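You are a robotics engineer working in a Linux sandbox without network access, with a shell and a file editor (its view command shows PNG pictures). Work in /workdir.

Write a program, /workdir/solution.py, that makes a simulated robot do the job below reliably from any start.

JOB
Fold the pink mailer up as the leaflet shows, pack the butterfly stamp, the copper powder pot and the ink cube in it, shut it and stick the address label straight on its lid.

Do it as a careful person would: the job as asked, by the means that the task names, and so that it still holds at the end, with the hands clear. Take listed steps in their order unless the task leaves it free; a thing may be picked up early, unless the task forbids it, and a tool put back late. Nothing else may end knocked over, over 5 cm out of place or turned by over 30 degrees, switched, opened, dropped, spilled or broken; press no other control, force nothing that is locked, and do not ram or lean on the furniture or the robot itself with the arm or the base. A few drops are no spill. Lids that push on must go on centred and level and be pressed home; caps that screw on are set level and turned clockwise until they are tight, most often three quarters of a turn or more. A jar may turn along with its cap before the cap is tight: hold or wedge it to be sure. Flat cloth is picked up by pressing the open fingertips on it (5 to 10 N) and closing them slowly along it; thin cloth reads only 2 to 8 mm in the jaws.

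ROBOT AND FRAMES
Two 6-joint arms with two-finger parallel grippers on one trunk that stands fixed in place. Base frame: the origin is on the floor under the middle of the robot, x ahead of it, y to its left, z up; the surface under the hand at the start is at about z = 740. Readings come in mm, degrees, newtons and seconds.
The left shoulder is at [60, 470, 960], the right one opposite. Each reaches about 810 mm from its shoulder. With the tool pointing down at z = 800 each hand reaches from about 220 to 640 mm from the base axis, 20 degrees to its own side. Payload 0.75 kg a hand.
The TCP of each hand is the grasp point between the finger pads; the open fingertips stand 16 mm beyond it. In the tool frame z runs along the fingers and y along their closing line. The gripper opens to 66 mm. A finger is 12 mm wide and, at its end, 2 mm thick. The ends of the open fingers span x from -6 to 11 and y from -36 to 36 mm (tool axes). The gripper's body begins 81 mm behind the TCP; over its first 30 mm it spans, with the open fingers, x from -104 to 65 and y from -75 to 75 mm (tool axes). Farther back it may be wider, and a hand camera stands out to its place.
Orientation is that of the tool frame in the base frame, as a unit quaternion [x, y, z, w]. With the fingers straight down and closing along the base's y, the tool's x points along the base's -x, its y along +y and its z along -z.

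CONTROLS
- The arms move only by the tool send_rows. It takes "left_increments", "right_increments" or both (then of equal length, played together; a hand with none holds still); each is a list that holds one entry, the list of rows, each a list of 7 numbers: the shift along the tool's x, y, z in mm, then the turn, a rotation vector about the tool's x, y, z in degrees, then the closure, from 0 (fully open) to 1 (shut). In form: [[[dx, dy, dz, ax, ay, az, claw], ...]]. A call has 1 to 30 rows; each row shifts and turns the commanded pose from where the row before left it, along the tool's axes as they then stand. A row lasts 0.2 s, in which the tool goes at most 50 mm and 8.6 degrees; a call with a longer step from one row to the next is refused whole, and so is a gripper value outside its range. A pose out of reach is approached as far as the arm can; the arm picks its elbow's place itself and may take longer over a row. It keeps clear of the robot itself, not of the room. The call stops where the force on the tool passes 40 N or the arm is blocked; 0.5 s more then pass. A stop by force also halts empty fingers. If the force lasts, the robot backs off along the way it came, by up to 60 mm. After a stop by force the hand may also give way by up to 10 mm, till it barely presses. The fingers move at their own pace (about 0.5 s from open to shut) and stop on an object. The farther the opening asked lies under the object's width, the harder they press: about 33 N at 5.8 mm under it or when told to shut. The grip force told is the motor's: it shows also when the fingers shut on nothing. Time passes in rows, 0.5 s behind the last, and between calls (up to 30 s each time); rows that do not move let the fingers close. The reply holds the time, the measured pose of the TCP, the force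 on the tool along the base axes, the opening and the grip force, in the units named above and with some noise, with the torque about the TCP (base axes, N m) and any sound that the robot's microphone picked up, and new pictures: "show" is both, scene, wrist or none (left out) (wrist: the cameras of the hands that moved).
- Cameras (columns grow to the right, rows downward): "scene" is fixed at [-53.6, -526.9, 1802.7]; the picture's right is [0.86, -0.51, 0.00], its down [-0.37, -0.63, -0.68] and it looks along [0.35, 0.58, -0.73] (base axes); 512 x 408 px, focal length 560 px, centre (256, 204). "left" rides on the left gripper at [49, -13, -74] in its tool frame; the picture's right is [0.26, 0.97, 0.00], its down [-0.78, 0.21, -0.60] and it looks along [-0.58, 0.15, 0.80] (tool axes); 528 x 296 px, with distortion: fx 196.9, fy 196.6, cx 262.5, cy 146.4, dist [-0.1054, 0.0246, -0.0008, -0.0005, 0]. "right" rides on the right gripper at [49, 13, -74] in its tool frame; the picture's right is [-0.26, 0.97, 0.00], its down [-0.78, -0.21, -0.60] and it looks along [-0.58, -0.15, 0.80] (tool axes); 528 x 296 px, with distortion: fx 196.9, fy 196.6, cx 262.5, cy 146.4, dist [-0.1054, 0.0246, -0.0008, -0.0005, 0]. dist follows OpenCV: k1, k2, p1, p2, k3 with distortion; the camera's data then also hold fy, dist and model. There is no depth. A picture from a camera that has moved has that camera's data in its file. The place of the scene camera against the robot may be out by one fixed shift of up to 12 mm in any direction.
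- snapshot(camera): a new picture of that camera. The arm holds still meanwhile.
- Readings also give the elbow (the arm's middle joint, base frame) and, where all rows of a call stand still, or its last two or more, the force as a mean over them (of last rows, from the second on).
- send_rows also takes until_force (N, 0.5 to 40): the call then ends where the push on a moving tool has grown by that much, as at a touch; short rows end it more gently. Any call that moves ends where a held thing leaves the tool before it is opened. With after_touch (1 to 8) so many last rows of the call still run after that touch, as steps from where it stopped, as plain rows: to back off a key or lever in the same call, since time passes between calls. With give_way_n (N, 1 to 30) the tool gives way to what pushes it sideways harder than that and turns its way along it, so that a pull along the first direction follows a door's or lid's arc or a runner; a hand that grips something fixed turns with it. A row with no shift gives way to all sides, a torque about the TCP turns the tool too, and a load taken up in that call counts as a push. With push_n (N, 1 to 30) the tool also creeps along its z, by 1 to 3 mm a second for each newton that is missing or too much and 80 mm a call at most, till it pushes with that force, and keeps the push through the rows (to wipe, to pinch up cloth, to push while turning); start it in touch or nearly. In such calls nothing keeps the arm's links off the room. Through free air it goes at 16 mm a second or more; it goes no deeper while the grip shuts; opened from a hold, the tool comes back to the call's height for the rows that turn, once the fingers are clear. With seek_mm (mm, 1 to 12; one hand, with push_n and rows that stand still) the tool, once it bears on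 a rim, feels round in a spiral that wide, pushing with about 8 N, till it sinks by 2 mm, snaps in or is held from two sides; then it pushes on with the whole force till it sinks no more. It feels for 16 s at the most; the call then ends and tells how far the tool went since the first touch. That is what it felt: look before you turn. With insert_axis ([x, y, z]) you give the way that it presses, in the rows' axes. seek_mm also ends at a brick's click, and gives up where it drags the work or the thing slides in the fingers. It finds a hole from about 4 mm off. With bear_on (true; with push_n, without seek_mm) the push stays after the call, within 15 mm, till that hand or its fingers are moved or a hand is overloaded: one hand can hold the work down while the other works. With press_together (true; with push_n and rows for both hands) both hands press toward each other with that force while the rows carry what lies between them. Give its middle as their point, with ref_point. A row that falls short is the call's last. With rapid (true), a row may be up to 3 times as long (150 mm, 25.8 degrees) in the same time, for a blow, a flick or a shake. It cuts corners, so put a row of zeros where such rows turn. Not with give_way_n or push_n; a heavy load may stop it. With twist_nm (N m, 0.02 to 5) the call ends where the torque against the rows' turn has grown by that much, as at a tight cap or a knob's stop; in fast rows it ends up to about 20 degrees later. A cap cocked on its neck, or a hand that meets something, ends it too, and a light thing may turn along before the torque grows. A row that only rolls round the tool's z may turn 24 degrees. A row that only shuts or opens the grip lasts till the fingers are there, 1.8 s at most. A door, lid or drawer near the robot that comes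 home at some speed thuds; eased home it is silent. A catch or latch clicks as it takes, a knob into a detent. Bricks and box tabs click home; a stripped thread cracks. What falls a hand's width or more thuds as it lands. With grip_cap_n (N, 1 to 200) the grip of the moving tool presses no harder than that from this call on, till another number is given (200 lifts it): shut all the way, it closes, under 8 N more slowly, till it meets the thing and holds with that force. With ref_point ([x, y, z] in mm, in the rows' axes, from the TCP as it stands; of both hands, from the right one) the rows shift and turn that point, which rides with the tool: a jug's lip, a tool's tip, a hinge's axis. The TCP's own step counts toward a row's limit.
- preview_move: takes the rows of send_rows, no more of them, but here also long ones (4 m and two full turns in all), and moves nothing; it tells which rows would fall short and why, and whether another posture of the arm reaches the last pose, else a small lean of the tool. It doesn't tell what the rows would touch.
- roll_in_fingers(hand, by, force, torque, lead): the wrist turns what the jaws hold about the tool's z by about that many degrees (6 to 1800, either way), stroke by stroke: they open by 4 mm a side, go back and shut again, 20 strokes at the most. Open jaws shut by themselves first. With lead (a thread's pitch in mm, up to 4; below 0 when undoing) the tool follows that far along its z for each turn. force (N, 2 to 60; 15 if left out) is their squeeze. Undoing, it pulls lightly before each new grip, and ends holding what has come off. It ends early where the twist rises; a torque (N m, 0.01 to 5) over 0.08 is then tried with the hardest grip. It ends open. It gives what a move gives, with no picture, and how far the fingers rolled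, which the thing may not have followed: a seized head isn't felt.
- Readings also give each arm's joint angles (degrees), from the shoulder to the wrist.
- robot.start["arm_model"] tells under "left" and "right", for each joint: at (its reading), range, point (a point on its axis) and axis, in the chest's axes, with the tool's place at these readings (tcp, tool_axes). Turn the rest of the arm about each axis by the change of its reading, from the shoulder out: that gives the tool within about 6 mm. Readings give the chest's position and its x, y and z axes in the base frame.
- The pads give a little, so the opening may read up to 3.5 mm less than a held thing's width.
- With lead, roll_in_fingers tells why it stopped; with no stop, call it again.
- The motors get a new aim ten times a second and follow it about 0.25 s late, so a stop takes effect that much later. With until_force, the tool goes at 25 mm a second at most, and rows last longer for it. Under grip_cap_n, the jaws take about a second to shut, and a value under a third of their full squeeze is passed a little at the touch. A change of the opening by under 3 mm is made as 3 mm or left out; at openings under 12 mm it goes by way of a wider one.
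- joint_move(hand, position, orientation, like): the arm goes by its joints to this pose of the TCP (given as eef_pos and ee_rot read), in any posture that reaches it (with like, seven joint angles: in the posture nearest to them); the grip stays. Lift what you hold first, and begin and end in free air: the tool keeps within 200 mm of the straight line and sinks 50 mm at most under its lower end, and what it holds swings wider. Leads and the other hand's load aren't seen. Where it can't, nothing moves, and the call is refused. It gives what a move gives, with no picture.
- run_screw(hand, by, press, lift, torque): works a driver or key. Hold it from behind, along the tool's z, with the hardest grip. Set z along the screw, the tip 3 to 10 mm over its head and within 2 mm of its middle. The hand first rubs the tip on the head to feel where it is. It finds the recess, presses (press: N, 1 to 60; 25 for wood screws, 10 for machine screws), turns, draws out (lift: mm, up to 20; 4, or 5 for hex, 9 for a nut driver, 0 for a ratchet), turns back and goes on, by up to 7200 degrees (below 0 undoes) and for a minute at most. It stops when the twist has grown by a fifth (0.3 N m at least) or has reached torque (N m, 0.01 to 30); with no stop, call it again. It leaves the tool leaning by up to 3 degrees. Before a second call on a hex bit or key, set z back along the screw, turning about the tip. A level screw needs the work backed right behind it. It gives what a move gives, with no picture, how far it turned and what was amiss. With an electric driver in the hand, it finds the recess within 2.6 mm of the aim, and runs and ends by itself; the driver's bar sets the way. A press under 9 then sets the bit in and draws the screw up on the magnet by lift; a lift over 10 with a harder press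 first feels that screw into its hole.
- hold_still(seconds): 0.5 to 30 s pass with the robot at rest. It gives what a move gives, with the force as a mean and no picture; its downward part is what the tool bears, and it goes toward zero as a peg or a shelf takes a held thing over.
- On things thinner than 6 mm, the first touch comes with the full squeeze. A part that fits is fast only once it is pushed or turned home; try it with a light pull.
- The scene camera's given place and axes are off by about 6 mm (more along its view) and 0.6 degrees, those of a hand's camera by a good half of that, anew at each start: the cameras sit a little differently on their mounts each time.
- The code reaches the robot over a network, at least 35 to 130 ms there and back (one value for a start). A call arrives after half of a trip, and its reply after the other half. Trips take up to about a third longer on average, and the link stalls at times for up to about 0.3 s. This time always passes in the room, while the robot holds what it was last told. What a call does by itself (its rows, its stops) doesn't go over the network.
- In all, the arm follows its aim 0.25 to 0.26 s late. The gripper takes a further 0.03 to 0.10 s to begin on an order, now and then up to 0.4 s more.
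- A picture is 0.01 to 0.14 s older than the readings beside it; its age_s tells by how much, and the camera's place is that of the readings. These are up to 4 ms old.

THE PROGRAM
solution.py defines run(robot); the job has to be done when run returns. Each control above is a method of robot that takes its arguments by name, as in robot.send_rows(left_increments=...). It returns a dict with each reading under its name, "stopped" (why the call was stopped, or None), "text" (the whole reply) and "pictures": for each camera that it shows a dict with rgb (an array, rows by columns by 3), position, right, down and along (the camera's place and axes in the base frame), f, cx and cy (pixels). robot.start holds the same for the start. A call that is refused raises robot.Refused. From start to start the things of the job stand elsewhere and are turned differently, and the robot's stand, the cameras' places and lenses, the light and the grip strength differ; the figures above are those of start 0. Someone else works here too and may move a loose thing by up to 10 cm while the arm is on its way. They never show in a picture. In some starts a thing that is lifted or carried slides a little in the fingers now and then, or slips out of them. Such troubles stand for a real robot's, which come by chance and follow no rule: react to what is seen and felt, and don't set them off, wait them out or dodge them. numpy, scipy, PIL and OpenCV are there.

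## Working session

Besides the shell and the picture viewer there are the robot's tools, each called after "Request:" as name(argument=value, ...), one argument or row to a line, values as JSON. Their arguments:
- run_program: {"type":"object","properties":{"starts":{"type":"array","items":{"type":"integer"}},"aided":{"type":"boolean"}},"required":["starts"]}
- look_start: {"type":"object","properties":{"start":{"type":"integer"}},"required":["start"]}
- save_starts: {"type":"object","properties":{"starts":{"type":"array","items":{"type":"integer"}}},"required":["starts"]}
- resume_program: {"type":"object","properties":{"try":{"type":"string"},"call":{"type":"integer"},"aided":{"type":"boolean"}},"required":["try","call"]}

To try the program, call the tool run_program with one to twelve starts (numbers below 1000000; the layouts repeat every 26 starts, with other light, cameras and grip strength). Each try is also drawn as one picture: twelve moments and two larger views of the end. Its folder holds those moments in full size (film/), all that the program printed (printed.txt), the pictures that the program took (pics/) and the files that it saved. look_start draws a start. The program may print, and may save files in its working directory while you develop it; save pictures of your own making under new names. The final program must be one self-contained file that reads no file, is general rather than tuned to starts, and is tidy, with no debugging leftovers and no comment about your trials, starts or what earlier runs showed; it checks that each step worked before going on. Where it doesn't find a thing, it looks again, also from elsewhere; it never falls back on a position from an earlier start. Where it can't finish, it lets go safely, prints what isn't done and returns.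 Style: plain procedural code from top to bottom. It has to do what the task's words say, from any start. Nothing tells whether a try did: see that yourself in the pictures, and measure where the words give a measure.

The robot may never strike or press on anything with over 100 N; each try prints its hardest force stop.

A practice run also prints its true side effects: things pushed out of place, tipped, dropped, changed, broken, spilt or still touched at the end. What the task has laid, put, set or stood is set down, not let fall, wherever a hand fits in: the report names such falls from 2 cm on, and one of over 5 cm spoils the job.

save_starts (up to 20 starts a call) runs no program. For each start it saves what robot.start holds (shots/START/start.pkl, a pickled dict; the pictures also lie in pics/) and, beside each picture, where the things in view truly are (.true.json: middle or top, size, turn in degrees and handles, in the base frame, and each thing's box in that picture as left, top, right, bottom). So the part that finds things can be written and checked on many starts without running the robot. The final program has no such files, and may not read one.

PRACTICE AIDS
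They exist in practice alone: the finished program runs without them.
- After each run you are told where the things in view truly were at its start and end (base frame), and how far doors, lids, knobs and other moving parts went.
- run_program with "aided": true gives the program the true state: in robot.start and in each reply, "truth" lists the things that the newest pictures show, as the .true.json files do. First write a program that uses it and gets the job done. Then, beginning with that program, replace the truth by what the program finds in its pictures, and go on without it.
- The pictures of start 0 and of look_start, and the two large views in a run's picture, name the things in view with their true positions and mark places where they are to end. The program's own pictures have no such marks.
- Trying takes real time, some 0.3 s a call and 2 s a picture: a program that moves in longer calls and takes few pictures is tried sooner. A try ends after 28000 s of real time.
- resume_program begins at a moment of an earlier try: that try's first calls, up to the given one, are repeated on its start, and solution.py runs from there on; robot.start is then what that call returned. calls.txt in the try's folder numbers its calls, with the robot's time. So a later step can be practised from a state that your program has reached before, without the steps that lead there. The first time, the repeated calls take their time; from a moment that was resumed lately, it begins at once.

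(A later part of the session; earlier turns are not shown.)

```bash
cd /workdir && cat b.sh && wc -l dev/*.py && cat dev/lib.py
```

```text
#!/bin/bash
# b.sh exp start [checkpoint] : build and check on the mock
cd /workdir; cat dev/lib.py dev/dbg.py dev/$1.py > solution.py
python3 dev/mock.py ${2:-5} solution.py $V 2>&1 | tail -${T:-4}
if [ -n "$3" ]; then echo "CK = '$(base64 -w0 $3)'" >> solution.py; python3 -c "import pickle,sys; d=pickle.load(open('$3','rb')); print('resume at call', d['n'])"; fi
   79 dev/dbg.py
   39 dev/e1.py
  175 dev/e10.py
   23 dev/e2.py
   27 dev/e3.py
   22 dev/e4.py
   21 dev/e5.py
   17 dev/e6.py
   27 dev/e7.py
   82 dev/e8.py
   87 dev/e9.py
   49 dev/kin.py
  549 dev/lib.py
   61 dev/mock.py
   76 dev/see.py
 1334 total
import numpy as np
import cv2
from scipy.spatial import cKDTree
from scipy.spatial.transform import Rotation

HANDS = ('left', 'right')
SIDE = {'left': -1, 'right': 1}
JOINTS = [0, 1, 3, 4, 5, 6]
TABLE = 740.0
CARD = 2.8
TIP = np.array([4.0, 0.0, 16.0])
UP = np.array([0.0, 0.0, 1.0])
S = {}


def rotv(v):
    a = float(np.sqrt(v[0] * v[0] + v[1] * v[1] + v[2] * v[2]))
    if a < 1e-12:
        return np.eye(3)
    x, y, z = v[0] / a, v[1] / a, v[2] / a
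    c, s = np.cos(a), np.sin(a)
    k = 1 - c
    return np.array([[c + x * x * k, x * y * k - z * s, x * z * k + y * s],
                     [x * y * k + z * s, c + y * y * k, y * z * k - x * s],
                     [x * z * k - y * s, y * z * k + x * s, c + z * z * k]])


def logr(R):
    return Rotation.from_matrix(R).as_rotvec()


def Rx(a):
    return rotv([np.radians(a), 0, 0])


def Ry(a):
    return rotv([0, np.radians(a), 0])


def Rz(a):
    return rotv([0, 0, np.radians(a)])


def unit(v):
    v = np.asarray(v, float)
    return v / np.linalg.norm(v)


def square(M):
    U, _, V = np.linalg.svd(np.asarray(M, float))
    return U @ V


def fk(arm, q, full=False):
    R, t, P, A = np.eye(3), np.zeros(3), [], []
    for i in range(6):
        p, a = R @ arm['point'][i] + t, R @ arm['axis'][i]
        P.append(p)
        A.append(a)
        Q = rotv(a * (q[i] - arm['at'][i]))
        R, t = Q @ R, Q @ (t - p) + p
    p, R = R @ arm['tcp'] + t, R @ arm['axes']
    return (p, R, np.array(P), np.array(A)) if full else (p, R)


def ik(arm, p, R, q):
    q = np.array(q, float)
    for _ in range(60):
        p0, R0, P, A = fk(arm, q, True)
        e = np.r_[p - p0, 200 * logr(R @ R0.T)]
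        if np.linalg.norm(e) < 0.03:
            break
        J = np.vstack([np.cross(A, p0 - P).T, 200 * A.T])
        d = np.linalg.solve(J.T @ J + 10 * np.eye(6), J.T @ e)
        q = np.clip(q + d * min(1, 0.3 / np.abs(d).max()), arm['range'][:, 0], arm['range'][:, 1])
    return q, np.linalg.norm(e)


def friction(arm, q):
    p, _, P, _ = fk(arm, q, True)
    reach = np.linalg.norm((P[4] - P[1])[:2]) + 0.3 * np.linalg.norm((p - P[1])[:2])
    return np.radians([0.19, 0.0015 * reach - 0.02, 0.43, 0.14, 0.24, 0.21])


def take(reply):
    S['reply'] = reply
    for h in HANDS:
        arm = S[h]
        p, R = np.array(reply[h + '_eef_pos']), Rotation.from_quat(reply[h + '_ee_rot']).as_matrix()
        arm['read'] = (p, R)
        arm['q'] = ik(arm, p, R, np.radians(np.array(reply[h + '_joint angles'])[JOINTS]))[0]
        arm['width'] = reply[h + '_gripper_width']
    return reply


def setup(robot):
    S.clear()
    S['robot'], S['fold'] = robot, {}
    start = robot.start
    chest = np.array([0, 0, 960.0])
    for h in HANDS:
        m = start['arm_model'][h]
        axis = np.array(m['axis'])[JOINTS]
        S[h] = dict(at=np.radians(np.array(m['at'])[JOINTS]), range=np.radians(np.array(m['range'])[JOINTS]),
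                    point=np.array(m['point'])[JOINTS] + chest, axis=axis / np.linalg.norm(axis, axis=1)[:, None],
                    tcp=np.array(m['tcp']) + chest, axes=square(np.array(m['tool_axes']).T),
                    zero=np.zeros(6), mount=np.zeros(6), bias=np.zeros(6), way=np.zeros(6), claw=0.0, name=h)
    take(start)
    for h in HANDS:
        arm = S[h]
        arm['cmd'], arm['aim'] = arm['read'], arm['q'].copy()
        arm['claw'] = float(np.clip(1 - arm['width'] / 66, 0, 1))


def where(h, point=TIP):
    p, R = fk(S[h], S[h]['q'] + S[h]['zero'])
    return p + R @ point, R


def aimed(h, point=TIP):
    p, R = fk(S[h], S[h]['aim'] + S[h]['zero'])
    return p + R @ point, R


def hand_axes(az, tilt, roll=0.0):
    """Tool leaning `tilt` from plumb, tip toward azimuth `az`; roll 0 has the camera below the fingers."""
    return Rz(az) @ Ry(-tilt) @ np.diag([-1.0, 1, -1]) @ Rz(roll)


def sample(h, poses, point, step, turn):
    """Joint path through the poses, one entry a row."""
    arm = S[h]
    p0, R0 = aimed(h, point)
    ps, Rs, ts = [p0], [R0], [0.0]
    for p, R in poses:
        ts.append(ts[-1] + max(np.linalg.norm(p - ps[-1]) / step,
                               np.degrees(np.linalg.norm(logr(Rs[-1].T @ R))) / turn, 1e-6))
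        ps.append(np.asarray(p, float))
        Rs.append(R)
    n = int(np.ceil(ts[-1]))
    marks = list(np.linspace(0, ts[-1], n + 1)[1:])
    if n > 2 and step > 8:
        marks[-1:] = [marks[-1] - 0.45, marks[-1] - 0.15, marks[-1] - 0.04, marks[-1]]
    q, path = arm['aim'] + arm['zero'], []
    for t in marks:
        i = int(np.clip(np.searchsorted(ts, t), 1, len(ts) - 1))
        f = (t - ts[i - 1]) / (ts[i] - ts[i - 1])
        R = Rs[i - 1] @ rotv(f * logr(Rs[i - 1].T @ Rs[i]))
        q, miss = ik(arm, ps[i - 1] + f * (ps[i] - ps[i - 1]) - R @ point, R, q)
        if miss > 1 or q[2] < np.radians(20):
            raise Failed('the %s hand cannot reach %s' % (h, np.round(ps[i])))
        path.append(q - arm['zero'])
    return path


class Failed(Exception):
    pass


def rows_for(h, path, claws):
    """Rows along a joint path, with each joint's friction fed forward."""
    arm = S[h]
    rows, goals = [], []
    for k, q in enumerate(path):
        arm['way'] = np.clip(arm['way'] + np.degrees(q - arm['aim']) / 0.05, -1, 1)
        lead = arm['bias'] + arm['way'] * friction(arm, q)
        if k == 0:
            goals.append((arm['aim'] + lead, arm['claw'] if len(path) > 1 else claws[0]))
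        goals.append((q + lead, claws[k]))
        arm['aim'] = q
    for q, claw in goals:
        p, R = fk(arm, q)
        p0, R0 = arm['cmd']
        rv = logr(R0.T @ R)
        n = int(max(1, np.ceil(np.linalg.norm(p - p0) / 49), np.ceil(np.degrees(np.linalg.norm(rv)) / 8.5)))
        group = [[float(x) for x in np.r_[(R0 @ rotv(rv * i / n)).T @ (p - p0) / n, np.degrees(rv) / n, claw]]
                 for i in range(n)]
        rows.append(group)
        arm['cmd'] = (p, R)
    arm['claw'] = claws[-1]
    return rows


def play(paths, claws=None, show='none', learn=True, **options):
    """Send joint paths of one or both hands, stretched to the same length."""
    n = max(len(p) for p in paths.values())
    groups, moved = {}, {}
    for h, path in paths.items():
        full = np.array([S[h]['aim']] + list(path))
        t = np.linspace(0, len(path), n + 1)[1:]
        path = np.stack([np.interp(t, np.arange(len(full)), full[:, j]) for j in range(6)], 1)
        claw = (claws or {}).get(h)
        claw = S[h]['claw'] if claw is None else claw
        moved[h] = S[h]['q'].copy()
        groups[h] = rows_for(h, path, list(np.broadcast_to(claw, n)))
    rows = {h: [] for h in paths}
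    for k in range(n + 1):
        m = max(len(g[k]) for g in groups.values())
        for h, g in groups.items():
            rows[h] += g[k] + [[0.0] * 6 + g[k][-1][6:]] * (m - len(g[k]))
    count = len(next(iter(rows.values())))
    size = int(np.ceil(count / np.ceil(count / 30)))
    for i in range(0, count, size):
        reply = take(S['robot'].send_rows(show=show if i + size >= count else 'none', **options,
                                          **{h + '_increments': [r[i:i + size]] for h, r in rows.items()}))
        if reply['stopped']:
            for h in paths:
                arm = S[h]
                arm['cmd'], arm['aim'], arm['way'] = arm['read'], arm['q'].copy(), np.zeros(6)
            raise Failed(reply['stopped'])
        extra = [x for x in reply['text'].split('\n') if x.split(':')[0] not in reply and 'allow a turn' not in x]
        if extra and 'picture' not in extra[0]:
            print('TEXT', str(extra)[:300])
    if learn:
        for h in paths:
            arm = S[h]
            sliding = (np.abs(arm['way']) > 0.99) & ((arm['q'] - moved[h]) * arm['way'] > np.radians(0.1))
            error = arm['aim'] - arm['q']
            arm['bias'] += np.where(sliding, 0.8 * error, 0)
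            arm['aim'] = np.where(sliding, arm['aim'] - 0.8 * error, arm['aim'])
    return reply


def move(h, poses, step=30.0, turn=7.0, claw=None, point=TIP, **options):
    if isinstance(poses, tuple):
        poses = [poses]
    return play({h: sample(h, poses, point, step, turn)}, {h: claw}, **options)


def posture(h, p, R, point=TIP, roll=None):
    """Joint angles for a pose, elbow up and wrist bent down, with the wrist's roll nearest to `roll`."""
    arm = S[h]
    d = p - 216 * R[:, 2] - arm['point'][1]
    seed = np.array([SIDE[h] * np.arctan2(d[1], d[0]), 0.4, 1.6, 0, 1.0, 0])
    seed[5] = np.dot(logr(fk(arm, seed)[1].T @ R), [0, 0, 1]) * np.dot(fk(arm, seed, True)[3][5], fk(arm, seed)[1][:, 2])
    free = dict(arm, range=arm['range'] * [[1], [1], [1], [1], [1], [3]])
    q, miss = ik(free, p - R @ point, R, seed)
    q[5] = (q[5] + np.pi) % (2 * np.pi) - np.pi
    if miss > 1 or q[2] < np.radians(20) or abs(q[5]) > np.radians(171):
        raise Failed('the %s hand cannot reach %s %s' % (h, np.round(p), np.degrees(q)))
    return q - arm['zero']


def swing(h, p, R, point=TIP):
    """Joint path to a pose that keeps the tip on the straight line but turns the wrist by its joints."""
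    arm = S[h]
    q0, q1 = arm['aim'] + arm['zero'], posture(h, p, R, point) + arm['zero']
    p0 = aimed(h, point)[0]
    n = int(np.ceil(max(np.linalg.norm(p - p0) / 35, np.degrees(np.abs(q1 - q0).max()) / 7, 1)))
    path = []
    for t in np.r_[np.arange(1, n), n - 0.45, n - 0.15, n - 0.04, n] / n:
        q = q0 + t * (q1 - q0)
        Q = fk(arm, q)[1]
        q2, miss = ik(arm, p0 + t * (p - p0) - Q @ point, Q, q)
        path.append((q2 if miss < 1 and np.abs(q2 - q).max() < 0.5 else q) - arm['zero'])
    return path


def travel(h, p, R, claw=None, point=TIP, **options):
    return play({h: swing(h, p, R, point)}, {h: claw}, **options)


def settle(h, p, R, tolerance=0.8, point=TIP, tries=4):
    """Bring the tool's point onto p in free air."""
    for _ in range(tries):
        if np.linalg.norm(where(h, point)[0] - p) < tolerance:
            break
        arm = S[h]
        error = arm['aim'] - arm['q']
        arm['bias'] += 0.5 * error
        arm['aim'] = arm['aim'] - 0.5 * error
        move(h, (p, R), 4, 2, point=point)
    return where(h, point)[0] - p


def grip(h, claw, **options):
    S[h]['claw'] = claw
    return take(S['robot'].send_rows(**{h + '_increments': [[[0.0] * 6 + [float(claw)]] * 2]}, **options))


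# ---------------------------------------------------------------- vision
HALF = [(0, 252.7), (54, 252.7), (62.2, 249.6), (68, 244.6), (71.6, 238.2), (73.1, 231), (73.2, 205.9), (78.2, 205.9),
        (78.2, 198.9), (121.8, 183.7), (121.8, 150.1), (113.9, 136.4), (105.7, 124.9), (97.5, 116.4), (88, 109.7),
        (79, 106.7), (79, 105.3), (86, 105.3), (86, 103.3), (108.5, 101.5), (133.2, 87.2), (133.2, 58.6), (129.6, 54.4),
        (130, 53.2), (142.9, 53.2), (142.9, 49.5), (200.3, 46.2), (200.3, 9.2), (203.1, 7.2)]
HALF += [(x, -y) for x, y in HALF[:16:-1]] + [(11, -105.3), (9.5, -99.6), (5.5, -95.6), (0, -94.1)]


def edge_points(poly, step):
    P, N = [], []
    for a, b in zip(poly, poly[1:]):
        L = np.linalg.norm(b - a)
        n = max(1, int(L / step))
        P += [a + (b - a) * (i + 0.5) / n for i in range(n)]
        N += [[(a - b)[1] / L, (b - a)[0] / L]] * n
    return np.array(P), np.array(N)


BLANK = np.array(HALF + [(-x, y) for x, y in HALF[-2::-1]], float)
RIM, RIM_NORMAL = edge_points(BLANK, 0.5)
RIM_TREE = cKDTree(RIM)


def cam_pose(pic):
    return np.array(pic['position'], float), square(np.array([pic['right'], pic['down'], pic['along']]).T)


def project(pic, q):
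    z = np.maximum(q[..., 2], 1e-3)
    x, y = q[..., 0] / z, q[..., 1] / z
    if 'dist' in pic:
        k1, k2, p1, p2, _ = pic['dist']
        r2 = np.minimum(x * x + y * y, 6)
        k = 1 + k1 * r2 + k2 * r2 * r2
        x, y = x * k + 2 * p1 * x * y + p2 * (r2 + 2 * x * x), y * k + p1 * (r2 + 2 * y * y) + 2 * p2 * x * y
    return np.stack([pic['f'] * x + pic['cx'], pic.get('fy', pic['f']) * y + pic['cy']], -1)


def rays(pic, uv):
    uv = np.asarray(uv, float).reshape(-1, 2)
    x = xd = (uv[:, 0] - pic['cx']) / pic['f']
    y = yd = (uv[:, 1] - pic['cy']) / pic.get('fy', pic['f'])
    if 'dist' in pic:
        k1, k2, p1, p2, _ = pic['dist']
        for _ in range(20):
            r2 = x * x + y * y
            k = 1 + k1 * r2 + k2 * r2 * r2
            x, y = (xd - 2 * p1 * x * y - p2 * (r2 + 2 * x * x)) / k, (yd - p1 * (r2 + 2 * y * y) - 2 * p2 * x * y) / k
    return np.stack([x, y, np.ones_like(x)], -1)


def dark_mask(rgb):
    v = cv2.GaussianBlur(rgb.max(-1).astype(np.float32), (0, 0), 0.7)
    return cv2.morphologyEx((v < 0.42 * np.percentile(v, 85)).astype(np.uint8), cv2.MORPH_OPEN, np.ones((5, 5)))


def pink_mask(rgb):
    L = np.log(cv2.GaussianBlur(rgb.astype(np.float32), (0, 0), 0.7) + 6)
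    k = L[..., 2] + 0.6 * L[..., 0] - 1.6 * L[..., 1]
    v = rgb.max(-1)
    lit = v > 0.42 * np.percentile(v, 85)
    level = np.median(k[lit & (k > np.percentile(k[lit], 97) - 0.15)])
    return cv2.morphologyEx(((k > level - 0.2) & lit).astype(np.uint8), cv2.MORPH_OPEN, np.ones((3, 3)))


def pink_edge(rgb):
    f = rgb.astype(np.float32)
    lin = f[..., 2] + 0.45 * f[..., 0] - 1.45 * f[..., 1]
    m = pink_mask(rgb)
    dark = cv2.dilate(dark_mask(rgb), np.ones((9, 9)))
    core = cv2.erode(m, np.ones((5, 5))).astype(np.float32)
    near = cv2.dilate(m, np.ones((7, 7))) > 0
    rest = (~near & (dark == 0)).astype(np.float32)
    level = sum(cv2.GaussianBlur(lin * w, (0, 0), 4) / (cv2.GaussianBlur(w, (0, 0), 4) + 1e-6) for w in (core, rest)) / 2
    a = np.where(core > 0, 5, np.where(near, cv2.GaussianBlur(lin, (0, 0), 0.6) - level, -5)).astype(np.float32)
    big = (cv2.resize(a, None, fx=4, fy=4, interpolation=cv2.INTER_LINEAR) > 0).astype(np.uint8)
    lines = [c[:, 0] for c in cv2.findContours(big, cv2.RETR_EXTERNAL, cv2.CHAIN_APPROX_NONE)[0] if cv2.contourArea(c) > 1000]
    if not lines:
        return np.zeros((0, 2))
    uv = (np.vstack(lines)[::8] + 0.5) / 4
    i = uv.astype(int)
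    H, W = m.shape
    return uv[(dark[i[:, 1], i[:, 0]] == 0) & (uv[:, 0] > 3) & (uv[:, 0] < W - 3) & (uv[:, 1] > 3) & (uv[:, 1] < H - 3)]


def view(h):
    """The newest picture of a hand's camera with the arm's readings."""
    pic = dict(S['reply']['pictures'][h])
    c, C = cam_pose(pic)
    p, R = S[h]['read']
    pic.update(hand=h, q=S[h]['q'].copy(), seat=(R.T @ (c - p), R.T @ C), width=S[h]['width'])
    return pic


def camera(pic, zero=None, mount=None):
    arm = S[pic['hand']]
    zero = arm['zero'] if zero is None else zero
    mount = arm['mount'] if mount is None else mount
    p, R = fk(arm, pic['q'] + zero)
    return p + R @ (pic['seat'][0] + mount[:3]), R @ rotv(mount[3:]) @ pic['seat'][1]


def on_blank(pic, c, C, place):
    D = pic['rays'] @ C.T
    t = (TABLE + CARD - c[2]) / np.minimum(D[:, 2], -1e-2)
    P = (c + D * t[:, None] - [place[0], place[1], 0]) @ Rz(place[2])
    return P[:, :2], t * np.linalg.norm(pic['rays'], axis=1) / pic['f']


def fit_camera(pic, place):
    """Pose of the camera from the outline of the flat blank, and its information matrix."""
    c, C = camera(pic)
    x = np.zeros(6)
    W = np.diag([15.0 ** -2] * 3 + [0.08 ** -2] * 3)
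    steps = np.diag([1e-2] * 3 + [1e-4] * 3)
    for scale in (14, 12, 10, 8, 6, 4, 3, 2, 2, 1.5, 1, 1, 1, 1):
        P, px = on_blank(pic, c + x[:3], rotv(x[3:]) @ C, place)
        d, j = RIM_TREE.query(P)
        r = ((P - RIM[j]) * RIM_NORMAL[j]).sum(1) / px
        J = np.stack([((on_blank(pic, c + (x + e)[:3], rotv((x + e)[3:]) @ C, place)[0] - P) * RIM_NORMAL[j]).sum(1) / px / e.max()
                      for e in steps], 1)
        w = 1 / (1 + (d / px / scale) ** 2) ** 2 / scale ** 2 / 2
        H = J.T @ (J * w[:, None])
        x -= np.linalg.solve(H + W, J.T @ (w * r) + W @ x)
    return c + x[:3], rotv(x[3:]) @ C, H, int(np.sum(d / px < 1))


def calibrate(pics, place):
    """Joint zeros, camera mounts and the blank's place from pictures of the flat blank."""
    from scipy.optimize import least_squares
    seen = []
    for pic in pics:
        pic['rays'] = rays(pic, pink_edge(pic['rgb']))
        c, C, H, count = fit_camera(pic, place)
        noise = np.linalg.inv(H + 1e-6 * np.eye(6)) + np.diag([0.6 ** 2] * 3 + [0.003 ** 2] * 3)
        if count > 80:
            seen.append((pic, c, C, np.linalg.cholesky(np.linalg.inv(noise)).T))
    origin = np.array([place[0], place[1], 0])
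    spread = np.r_[np.tile(np.r_[np.radians([1, 0.6, 0.6, 2.5, 2.5, 2.5]), [4] * 3, np.radians([0.3] * 3)], 2), 30, 30, 5]

    def misfit(x):
        x = x * spread
        out = []
        for pic, c, C, L in seen:
            k = 12 * HANDS.index(pic['hand'])
            c1, C1 = camera(pic, x[k:k + 6], x[k + 6:k + 12])
            Y = Rz(x[26])
            out.append(L @ np.r_[c1 - (Y @ (c - origin) + origin + [x[24], x[25], 0]), logr(C1 @ (Y @ C).T)])
        for k, h in enumerate(HANDS):
            if 'finger' in S[h]:
                out.append((x[12 * k + 6:12 * k + 9] - S[h]['finger']) / 0.5)
        return np.r_[np.concatenate(out), x / spread]

    fit = least_squares(misfit, np.zeros(27), loss='soft_l1', f_scale=2.0, diff_step=None)
    x = fit.x * spread
    for k, h in enumerate(HANDS):
        S[h]['zero'], S[h]['mount'] = x[12 * k:12 * k + 6], x[12 * k + 6:12 * k + 12]
        print(h, np.degrees(S[h]['zero']).round(2), S[h]['mount'][:3].round(1), np.degrees(S[h]['mount'][3:]).round(2))
    print('calibrated on', len(seen), 'of', len(pics), 'chi', np.sqrt(2 * fit.cost / len(fit.fun)).round(2))
    return np.array(place) + x[24:]


def at(u, v, z=0.0):
    place = S['place']
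    return np.array([place[0], place[1], TABLE]) + Rz(place[2]) @ [u, v, z]


def lean(az, tilt, roll=0.0):
    """Hand axes with the azimuth counted from the box's u."""
    return hand_axes(S['place'][2] + az, tilt, roll)


def stretch(h, tip, R):
    """How far the wrist lies from the shoulder."""
    return np.linalg.norm(tip - 216 * R[:, 2] - S[h]['point'][1])


def park(h):
    travel(h, np.array([300, -SIDE[h] * 400, 950.0]), hand_axes(SIDE[h] * 20, 0))


def survey(place):
    pics = []
    for h in HANDS:
        park(h)
    o = np.array([place[0], place[1], TABLE]) + Rz(place[2]) @ [0, 60, 0]
    for h in HANDS:
        s = SIDE[h]
        for back, height, az, tilt, roll in ((120, 130, 45, 20, 45), (60, 150, 55, 15, 0), (110, 100, 70, 35, -60),
                                             (40, 120, 55, 30, -130), (20, 130, 50, 35, 60), (60, 130, 55, 25, 110)):
            d = unit((o - S[h]['point'][1]) * [1, 1, 0])
            base = np.degrees(np.arctan2(d[1], d[0]))
            p = o - back * d + height * UP
            while stretch(h, p, hand_axes(base + s * (az - 55), tilt)) > 560:
                p, tilt = p - 4 * d, tilt + 1
            travel(h, p, hand_axes(base + s * (az - 55), tilt, s * roll), claw=0, show='wrist')
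            pics.append(view(h))
        park(h)
    return pics


def press(h, depth):
    """Bear down with the tips by commanding `depth` below where they rest."""
    p, R = where(h)
    inward = unit((S[h]['point'][1] - p) * [1, 1, 0])
    return move(h, (p - depth * UP + 0.45 * depth * inward, R), 3, learn=False)


def hold(h, u, v, R, z=8.0, depth=9.0):
    travel(h, at(u, v, 70), R, claw=1)
    move(h, (at(u, v, z + 6), R), 10)
    settle(h, at(u, v, z + 6), R)
    move(h, (at(u, v, z - 4), R), 3, learn=False)
    press(h, depth)


def toe(R, width=66.0):
    """The inner edge of the lower fingertip, in the tool's frame."""
    return TIP - [0, np.sign(R[2, 1]) * width / 2, 0]


def hand_balls(h, width):
    """The hand as balls (x, y, z, radius) in the tool's frame."""
    w, c = width / 2, 13 * SIDE[h]
    fingers = [(x, k * (w + y), z, r) for k in (-1, 1) for x, y, z, r in ((3, 7, -10, 10), (2, 11, -38, 16), (0, 10, -65, 20))]
    return np.array(fingers + [(0, -54, -102, 23), (0, 54, -102, 23), (0, -25, -104, 28), (0, 25, -104, 28), (-78, 0, -112, 30),
                               (-45, 0, -135, 25), (50, c, -80, 16), (30, c, -100, 14), (0, 0, -140, 38), (0, 0, -190, 36)], float)


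def make_panels():
    """Each panel: its parent, a point on its crease, the direction it lies in, and its outline on the flat blank."""
    def both(half):
        return half + [(-u, v) for u, v in half[::-1]]
    ear = [(84.8, 53.4), (129.6, 54.4), (133.2, 58.6), (133.2, 87.2), (108.5, 101.5), (84.8, 103.3)]
    panels = {
        'base': (None, (0, 0), (0, 1), both([(88.2, -51.5), (88.2, 51.5)])),
        'front': ('base', (0, -51.5), (0, -1), both([(84.8, -51.5), (86, -105.3), (11, -105.3), (9.5, -99.6), (5.5, -95.6), (1, -94.1)])),
        'back': ('base', (0, 51.5), (0, 1), both([(84.8, 51.5), (86, 105.0)])),
        'lid': ('back', (0, 104.6), (0, 1), both([(78.6, 104.6), (78.2, 205.4)])),
        'tuck': ('lid', (0, 204.7), (0, 1), both([(73.2, 204.7), (73.1, 231), (71.6, 238.2), (68, 244.6), (62.2, 249.6), (54, 252.7)]))}
    for h, s in SIDE.items():
        for name, parent, crease, outline in (
                ('front ear', 'front', 84.8, [(u, -v) for u, v in ear]),
                ('back ear', 'back', 84.8, ear),
                ('outer', 'base', 88.2, [(88.2, -53.2), (142.2, -53.2), (142.2, 53.2), (88.2, 53.2)]),
                ('top', h + ' outer', 141.25, [(141.25, -49.5), (148.1, -49.2), (148.1, 49.2), (141.25, 49.5)]),
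                ('inner', h + ' top', 148.1, [(148.1, -49.2), (200.3, -46.2), (200.3, -9.2), (203.1, -7.2), (203.1, 7.2),
                                              (200.3, 9.2), (200.3, 46.2), (148.1, 49.2)]),
                ('wing', 'lid', 76.8, [(76.8, 106.3), (88, 109.7), (97.5, 116.4), (105.7, 124.9), (113.9, 136.4), (121.8, 150.1),
                                       (121.8, 183.7), (76.8, 199.4)])):
            panels[h + ' ' + name] = (parent, (s * crease, 0), (s, 0), [(s * u, v) for u, v in outline])
    return panels


PANELS = make_panels()


def panel_frames(fold, place):
    """For each panel the turn and shift that take its flat (u, v, 0) to the base frame."""
    frames = {}
    for name, (parent, crease, out, _) in PANELS.items():
        if parent is None:
            frames[name] = Rz(place[2]), np.array([place[0], place[1], TABLE + CARD / 2])
        else:
            R, t = frames[parent]
            Q = rotv(np.radians(fold.get(name, 0.0)) * np.array([out[1], -out[0], 0]))
            c = np.array([crease[0], crease[1], 0])
            frames[name] = R @ Q, t + R @ (c - Q @ c)
    return frames
```

```bash
cd /workdir && cat dev/dbg.py && cat dev/e10.py && cat dev/mock.py
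```

```text
import pickle
np.set_printoptions(precision=1, suppress=True, linewidth=200)
SHORT = {'left': 'L', 'right': 'R', 'outer wall': 'out', 'wall top': 'top', 'inner wall': 'in', 'front ear': 'fe', 'back ear': 'be', 'lid wing': 'wing', 'front wall': 'F', 'back wall': 'B', 'tuck flap': 'tuck', 'pink mailer ': '', ' ': ''}
LOG = []
def truth(name):
    for t in S['reply'].get('truth', []):
        if t['name'] == name:
            return t
def state(tag='', cam='scene', only=None):
    if cam:
        r = S['robot'].snapshot(camera=cam)
        S['reply'] = dict(S['reply'], truth=r.get('truth', []), pictures=r['pictures'])
    out = []
    for t in S['reply'].get('truth', []):
        n = t['name']
        for a, b in SHORT.items():
            n = n.replace(a, b)
        if 'now' in t and (abs(t['now']) > 0.6):
            out.append('%s=%.0f' % (n, t['now']))
        if t['name'] == 'pink mailer':
            out.insert(0, '%s y%s t%s' % (t['centre'], t['yaw'], t['tilt']))
    print('[%.0fs]' % S['reply']['t'], tag, ' '.join(out))
def local(h, point=TIP):
    return ((where(h, point)[0] - at(0, 0, 0)) @ Rz(S['place'][2])).round(1)
def save_cal(name):
    pickle.dump({h: {k: S[h][k] for k in ('zero', 'mount')} for h in HANDS} | {'place': S['place']}, open(name, 'wb'))
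    print({h: {k: S[h][k].round(5).tolist() for k in ('zero', 'mount')} for h in HANDS}, S['place'].round(2).tolist())
CAL = {389: {'left': {'zero': [-0.01353, -0.00932, 0.00402, 0.04841, -0.00209, -0.02829], 'mount': [6.9189, -3.01195, -3.08763, -0.00144, 6e-05, 0.00052]}, 'right': {'zero': [-0.00177, -0.00575, 0.00486, 0.00031, -0.00243, 0.01581], 'mount': [1.26348, 1.0121, 1.87184, -0.00334, -0.00418, 0.00018]}, 'place': [389.46, 14.67, -89.67]}}
def known():
    c = CAL[int(truth('pink mailer')['centre'][0])]
    for h in HANDS:
        S[h].update({k: np.array(v) for k, v in c[h].items()})
    S['place'] = np.array(c['place'])

CK = None
class Counter:
    def __init__(s, robot, n=0):
        s.robot, s.n, s.start, s.Refused = robot, n, robot.start, robot.Refused
    def __getattr__(s, k):
        f = getattr(s.robot, k)
        def g(*a, **kw):
            s.n += 1
            return f(*a, **kw)
        return g
def staged(robot, stages, upto=None):
    first = 0
    if CK:
        import base64
        d = pickle.loads(base64.b64decode(CK))
        S.clear(); S.update(d['S']); first = [f.__name__ for f in stages].index(d['name']) + 1
        S['robot'] = Counter(robot, d['n'])
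    else:
        setup(Counter(robot))
    for f in stages[first:]:
        f()
        keep = {k: v for k, v in S.items() if k != 'robot'}
        keep['reply'] = {k: v for k, v in S['reply'].items() if k not in ('pictures',)}
        pickle.dump(dict(S=keep, name=f.__name__, n=S['robot'].n), open('ck_%s.pkl' % f.__name__, 'wb'))
        print('== %s done, call %d' % (f.__name__, S['robot'].n))
        if f.__name__ == upto:
            break
def look(tag, *cams):
    seen = {}
    for cam in cams or ('scene',):
        r = S['robot'].snapshot(camera=cam)
        seen.update({t['name']: t for t in r.get('truth', [])})
    S['reply'] = dict(S['reply'], truth=list(seen.values()))
    state(tag, None)

def place_truth():
    t = truth('pink mailer')
    yaws = [t['yaw']]
    for n, k in (('right outer wall', 90), ('left outer wall', -90), ('front wall', 180)):
        w = truth('pink mailer ' + n)
        if w:
            a = np.degrees(np.arctan2(w['axis'][1], w['axis'][0])) + k
            yaws.append(t['yaw'] + (a - t['yaw'] + 90) % 180 - 90)
    if 'MOCK' not in globals():
        S['place'] = np.array([t['centre'][0] + 0.6, t['centre'][1] - 2.0, np.mean(yaws)])
def heading(az):
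    return np.array([np.cos(np.radians(az)), np.sin(np.radians(az)), 0])

def arc(hinge, az, angle, radius, ahead=0.0):
    """Point on a flap's arc; az is the direction in which it folds over."""
    a = np.radians(angle)
    return at(*(np.array([hinge[0], hinge[1], radius * np.sin(a)]) + (ahead - radius * np.cos(a)) * heading(az)))

def rise(h, z=120.0, **k):
    p, R = aimed(h)
    move(h, (np.array([p[0], p[1], max(p[2], TABLE + z)]), R), 15, **k)

def pin(h, u, v, R):
    travel(h, at(u, v, 120), R, claw=1)
    move(h, (at(u, v, 12), R), 15)
    settle(h, at(u, v, 12), R, 1.5, tries=2)
    move(h, (at(u, v, 2), R), 3, learn=False)
    press(h, 9)

def steer(h, keys, step=6.0, **options):
    """Lead the lower fingertip through (place, axes, opening) keys."""
    arm = S[h]
    poses = [(p - R @ (toe(R, w) - TIP), R) for p, R, w in keys]
    path, claws, start, claw = [], [], arm['aim'], arm['claw']
    for pose, (_, _, w) in zip(poses, keys):
        leg = sample(h, [pose], TIP, min(step, 8), 5)
        path += leg
        claws += list(np.linspace(claw, 1 - w / 66, len(leg) + 1)[1:])
        arm['aim'], claw = leg[-1], 1 - w / 66
    arm['aim'] = start
    return play({h: path}, {h: np.clip(claws, 0, 1)}, **options)

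def fold_over(h, hinge, az, length, roll, shift=0.0, tilt=25):
    R = lean(az, 8, roll)
    T = toe(R)
    p = arc(hinge, az, 0, length + 9)
    travel(h, p + 110 * UP, R, claw=0, point=T)
    move(h, (p + 8 * UP, R), 15, point=T); settle(h, p + 8 * UP, R, 1.5, point=T, tries=2)
    move(h, [(p - 3 * UP, R), (arc(hinge, az, 0, length, 12) - 2 * UP, R)], 2, learn=False, point=T)
    print(' touch', local(h, T))
    move(h, [(arc(hinge, az, a, length, 12), R) for a in range(5, 56, 5)], 3, learn=False, point=T)
    move(h, [(arc(hinge, az, 50, length + 14), R), (arc(hinge, az, 25, length + 12), R), (arc(hinge, az, 6, length + 7), R)], 5, learn=False, point=T)
    
    r = length - 14
    keys = [(arc(hinge, az, a, length, 4) - min(14, length * np.sin(np.radians(a)) - 6) * UP, R, 66 - 36 * (a - 25) / 65) for a in np.linspace(25, 90, 9)]
    keys += [(arc(hinge, az, a, r, shift) + 2 * UP, lean(az, 8 + (tilt - 8) * (a - 90) / 90, roll), 30) for a in np.linspace(105, 180, 8)]
    steer(h, keys, learn=False)
    print(' over', local(h, toe(R, 30)))
    steer(h, [(arc(hinge, az, a, r + (180 - a) / 4, shift), lean(az, tilt, roll), 30) for a in np.linspace(165, 90, 6)], 8, learn=False)
    rise(h)

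def s_known():
    known(); park('left'); park('right')

def flaps(h):
    s = SIDE[h]
    az = 90 + 90 * s
    pin(HANDS[s < 0], -s * 42, 30, lean(az + 180 + 10 * s, 20, -90 * s)); look('pinned'); place_truth()
    fold_over(h, (s * 84.8, 72), az, 48.4, 90 * s); S['fold'][h + ' back ear'] = 91; look('back ear', h)
    fold_over(h, (s * 148.1, 24), az, 52.2, 90 * s, 3, 15); S['fold'].update({h + ' inner': 84, h + ' top': 10}); look('side', 'scene', h)

def s_right():
    flaps('right')

def s_left():
    rise('left'); travel('left', at(-200, 0, 150), lean(0, 10, -90))
    flaps('left')


def pitched(R, angle):
    """Hand axes turned about the box's u, tip toward the lid."""
    return rotv(np.radians(angle) * heading(S['place'][2])) @ R

def ear_pose(h, wall, offset):
    """Tip and axes of a hand that has a back ear, its tilt being the wall's angle less `offset`."""
    a = np.radians(wall)
    return at(SIDE[h] * 84.8, 51.5 + 23 * np.cos(a) - 24 * np.sin(a), 1.4 + 23 * np.sin(a) + 24 * np.cos(a)), pitched(lean(90, 0, EAR_ROLL), wall - offset)
EAR_ROLL = 0

def take_ear(h, wall, offset):
    p, R = ear_pose(h, wall, offset)
    travel(h, p + 90 * UP, R, claw=0.5)
    move(h, (p, R), 15); settle(h, p, R, 1.5, tries=2)
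    grip(h, 1); print(' width', S[h]['width'], S['reply']['stopped'])

def turn_ear(h, a0, a1, offset):
    move(h, [ear_pose(h, a, offset) for a in np.linspace(a0, a1, 6)[1:]], 4, 4, learn=False)
    S['fold']['back'] = a1

def let_go(h, claw=0.6, back=60):
    grip(h, claw)
    p, R = aimed(h)
    move(h, (p - back * R[:, 2], R), 15)
    rise(h)

def s_raise():
    rise('right'); travel('right', at(120, 10, 130), lean(90, 0, 0))
    take_ear('left', 0, 0); turn_ear('left', 0, 48, 0); look('stroke 1', 'scene', 'left')
    place_truth()
    take_ear('right', 48, 45); let_go('left')
    turn_ear('right', 48, 92, 45); look('stroke 2', 'scene', 'right')
    S['fold']['back'] = 45; turn_ear('right', 92, 45, 45); let_go('right'); look('free', 'scene', 'right'); place_truth()

def drag(h, u, v, az, tilt, roll, place):
    R = lean(az, tilt, roll)
    travel(h, at(u, v, 120), R, claw=0)
    move(h, (at(u, v, 12), R), 15)
    settle(h, at(u, v, 12), R, 1.5, tries=2)
    move(h, (at(u, v, 2), R), 3, learn=False)
    press(h, 10)
    p, R = aimed(h)
    old, poses = S['place'], []
    for f in np.linspace(0, 1, 9)[1:]:
        new = old + f * (np.array(place) - old)
        Q = Rz(new[2] - old[2])
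        poses.append((Q @ (p - [old[0], old[1], 0]) + [new[0], new[1], 0], Q @ R))
    move(h, poses, 5, 2.5, learn=False)
    S['place'] = np.array(place, float)
    rise(h)

def s_shift():
    travel('right', at(200, -20, 160), lean(170, 10, 0))
    drag('left', -5, -5, 60, 15, 0, (372, 0, -90)); look('dragged', 'scene', 'left'); place_truth()

def s_front():
    pin('left', -35, 12, lean(25, 18, 0)); look('pinned', 'scene', 'left'); place_truth()
    fold_over('right', (45, -51.5), 90, 53.8, 90, 0, 12); S['fold']['front'] = 88; look('front', 'scene', 'right'); place_truth()

def front_ear(h):
    s = SIDE[h]
    R = lean(90 + 90 * s, 12, 0)
    jaw = TIP + [0, np.sign((R[:, 1] @ Rz(S['place'][2]))[1]) * 33, 0]
    def spot(a, z=28):
        return at(s * (84.8 + 30 * np.cos(np.radians(a))), -51.5 + 30 * np.sin(np.radians(a)), z)
    travel(h, spot(-50, 110), R, claw=0, point=jaw)
    move(h, (spot(-50), R), 15, point=jaw)
    move(h, [(spot(a), R) for a in range(-40, 141, 15)], 6, point=jaw, learn=False)
    path = sample(h, [(at(s * 58, -50, 28), R)], TIP, 2.5, 5)
    play({h: path}, {h: np.linspace(0, 1, len(path))}, learn=False)
    grip(h, 1); print(' width', S[h]['width']); state(' ear', h)
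    S['fold'][h + ' front ear'] = 91
    grip(h, 0.3); rise(h)

def s_hold():
    let_go('left', 1); travel('left', at(-150, -60, 130), lean(0, 12, 0)); take_ear('right', 44, 44); turn_ear('right', 44, 91, 44)
    press('right', 6); look('held', 'scene', 'left'); place_truth()
    front_ear('left'); look('front ear', 'scene', 'left'); place_truth()

def roll(h):
    s = SIDE[h]
    az, hinge, v = 90 + 90 * s, (s * 88.2, -14), -14
    def axes(tilt, pitch=0):
        return pitched(lean(az, tilt, 90 * s), pitch)
    R = axes(30)
    T = toe(R, 55)
    p = arc(hinge, az, 0, 70)
    travel(h, p + 110 * UP, R, claw=1 - 55 / 66, point=T)
    move(h, (p + 8 * UP, R), 15, point=T); settle(h, p + 8 * UP, R, 1.5, point=T, tries=2)
    move(h, [(p - UP, R), (arc(hinge, az, 0, 61, 6), R)], 2, learn=False, point=T)
    print(' touch', local(h, T))
    move(h, [(arc(hinge, az, a, 61, 6), R) for a in range(5, 46, 5)], 3, learn=False, point=T); state(' lift', h)
    move(h, [(arc(hinge, az, 40, 75), R), (arc(hinge, az, 20, 73), R), (arc(hinge, az, 5, 68), R)], 5, learn=False, point=T); state(' rest', h)
    keys = [(arc(hinge, az, 6, 55), R, 58)]
    keys += [(arc(hinge, az, a, 55 - 13 * min(1, (a - 6) / 50)), axes(30, 22 * a / 88), min(66, 56 + a / 3)) for a in np.linspace(15, 88, 9)]
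    steer(h, keys, 5, learn=False); look(' raised', 'scene', h)
    for x, z, tilt in ((45, 66, 28), (47, 54, 20), (51, 36, 10), (64, 22, 4), (78, 17, 0)):
        w = (90 - x) / np.cos(np.radians(tilt))
        steer(h, [(at(s * 90, v, z - w * np.sin(np.radians(tilt))), axes(tilt, 22), w)], 3, learn=False); state(' curl', h)
    grip(h, 1); print(' width', S[h]['width'], S['reply']['text'][-200:]); look('rolled', 'scene', h)

def s_roll():
    roll('left')

def run(robot):
    staged(robot, [s_known, s_right, s_left, s_raise, s_shift, s_front, s_hold, s_roll])
"""Kinematic stand-in: python3 dev/mock.py START [file]; checks reach and syntax only."""
import sys, pickle, json, copy, numpy as np, runpy, os
from scipy.spatial.transform import Rotation
s=int(sys.argv[1]); f=sys.argv[2] if len(sys.argv)>2 else '/workdir/solution.py'
start=pickle.load(open(f'/workdir/shots/{s}/start.pkl','rb'))
start['truth']=json.load(open(f'/workdir/shots/{s}/pics/000_scene.true.json'))['things']
G={'__name__':'sol'}; exec(compile(open(f).read(),f,'exec'),G)
os.chdir('/workdir/tmp')
import cv2
GRID={}
for n,(_,_,_,o) in G['PANELS'].items():
    o=np.array(o,np.float32); g=[(u,v,0) for u in np.arange(o[:,0].min(),o[:,0].max(),9) for v in np.arange(o[:,1].min(),o[:,1].max(),9) if cv2.pointPolygonTest(o,(float(u),float(v)),False)>0]
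    GRID[n]=np.array(g+[(*p,0) for p in G['edge_points'](np.vstack([o,o[:1]]),6)[0]])
class R:
    Refused=RuntimeError
    def __init__(s): s.start=start; s.r=dict(start,text='t: 0'); s.n=0; s.q={}; s.p={}; s.pics=0
    def send_rows(s,show='none',**k):
        s.n+=1; r=dict(s.r)
        for h in ('left','right'):
            rows=k.get(h+'_increments')
            if not rows: continue
            assert len(rows[0])<=30
            arm=G['S'][h]; p,Rm=s.p.get(h,(np.array(start[h+'_eef_pos']),Rotation.from_quat(start[h+'_ee_rot']).as_matrix()))
            trace=[]
            for w in rows[0]:
                assert np.linalg.norm(w[:3])<=50 and np.linalg.norm(w[3:6])<=8.6 and 0<=w[6]<=1
                p=p+Rm@w[:3]; Rm=Rm@G['rotv'](np.radians(w[3:6])); trace.append((p,Rm))
            s.p[h]=(p,Rm); q,e=G['ik'](arm,p,Rm,arm['aim']); q=q-arm['way']*G['friction'](arm,q)
            s.check(h,trace,rows[0])
            p,Rm=G['fk'](arm,q); r[h+'_eef_pos']=list(p); r[h+'_ee_rot']=list(Rotation.from_matrix(Rm).as_quat())
            r[h+'_joint angles']=list(np.insert(np.degrees(q),2,0)); r[h+'_gripper_width']=66*(1-rows[0][-1][6]); n=len(rows[0])
        r['t']+=0.2*n+0.5; s.r=r; s.pics+=show!='none'; return r
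    def check(s,h,trace,rows):
        S=G['S']; o='left' if h=='right' else 'right'; worst={}
        po,Ro=G['where'](o,np.zeros(3)); Bo=G['hand_balls'](o,S[o]['width']); Po=po+Bo[:,:3]@Ro.T
        frames=G['panel_frames'](S.get('fold',{}),S['place']) if 'place' in S else {}; keep=[1,2]+list(range(4,16))
        lab=[t for t in start['truth'] if t['name']=='address label']
        for (p,Rm),w in zip(trace,rows):
            B=G['hand_balls'](h,66*(1-w[6])); P=p+B[:,:3]@Rm.T
            d={'other':(np.linalg.norm(P[:,None]-Po,axis=2)-B[:,3:]-Bo[:,3]).min(),
               'platform':(np.hypot(np.maximum(P[:,0]-180,0),np.maximum(P[:,2]-833,0))-B[:,3]).min(),
               'table':(P[6:,2]-740-B[6:,3]).min()}
            if lab:
                Q=(P-lab[0]['centre'])@G['Rz'](lab[0]['yaw'])-[0,24,-38]
                d['feeder']=(np.linalg.norm(np.maximum(np.abs(Q)-[58,69,38],0),axis=1)-B[:,3]).min()
            for n,(Q,t) in frames.items():
                if n!='base': d[n]=(np.linalg.norm((GRID[n]@Q.T+t)[:,None]-P[keep],axis=2)-B[keep,3]).min()+9
            for k,v in d.items(): worst[k]=min(worst.get(k,99),v)
        bad={k:round(v-9*(k in GRID)) for k,v in worst.items() if v<12}
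        if bad:
            f=sys._getframe(); names=[]
            while f: names.append(f.f_code.co_name); f=f.f_back
            print('CLOSE',s.n,h,bad,[n for n in names if n not in('check','send_rows','g','play','staged','run','<module>')])
    def snapshot(s,camera): s.pics+=1; return s.r
    def hold_still(s,seconds): return s.r
G['MOCK']=True
G['calibrate']=lambda pics,place:np.array(place,float)
if len(sys.argv)<=3: G['print']=lambda *a,**k:None
rb=R()
try: G['run'](rb)
finally: print('calls',rb.n,'pics',rb.pics,'t',round(rb.r['t']))
```

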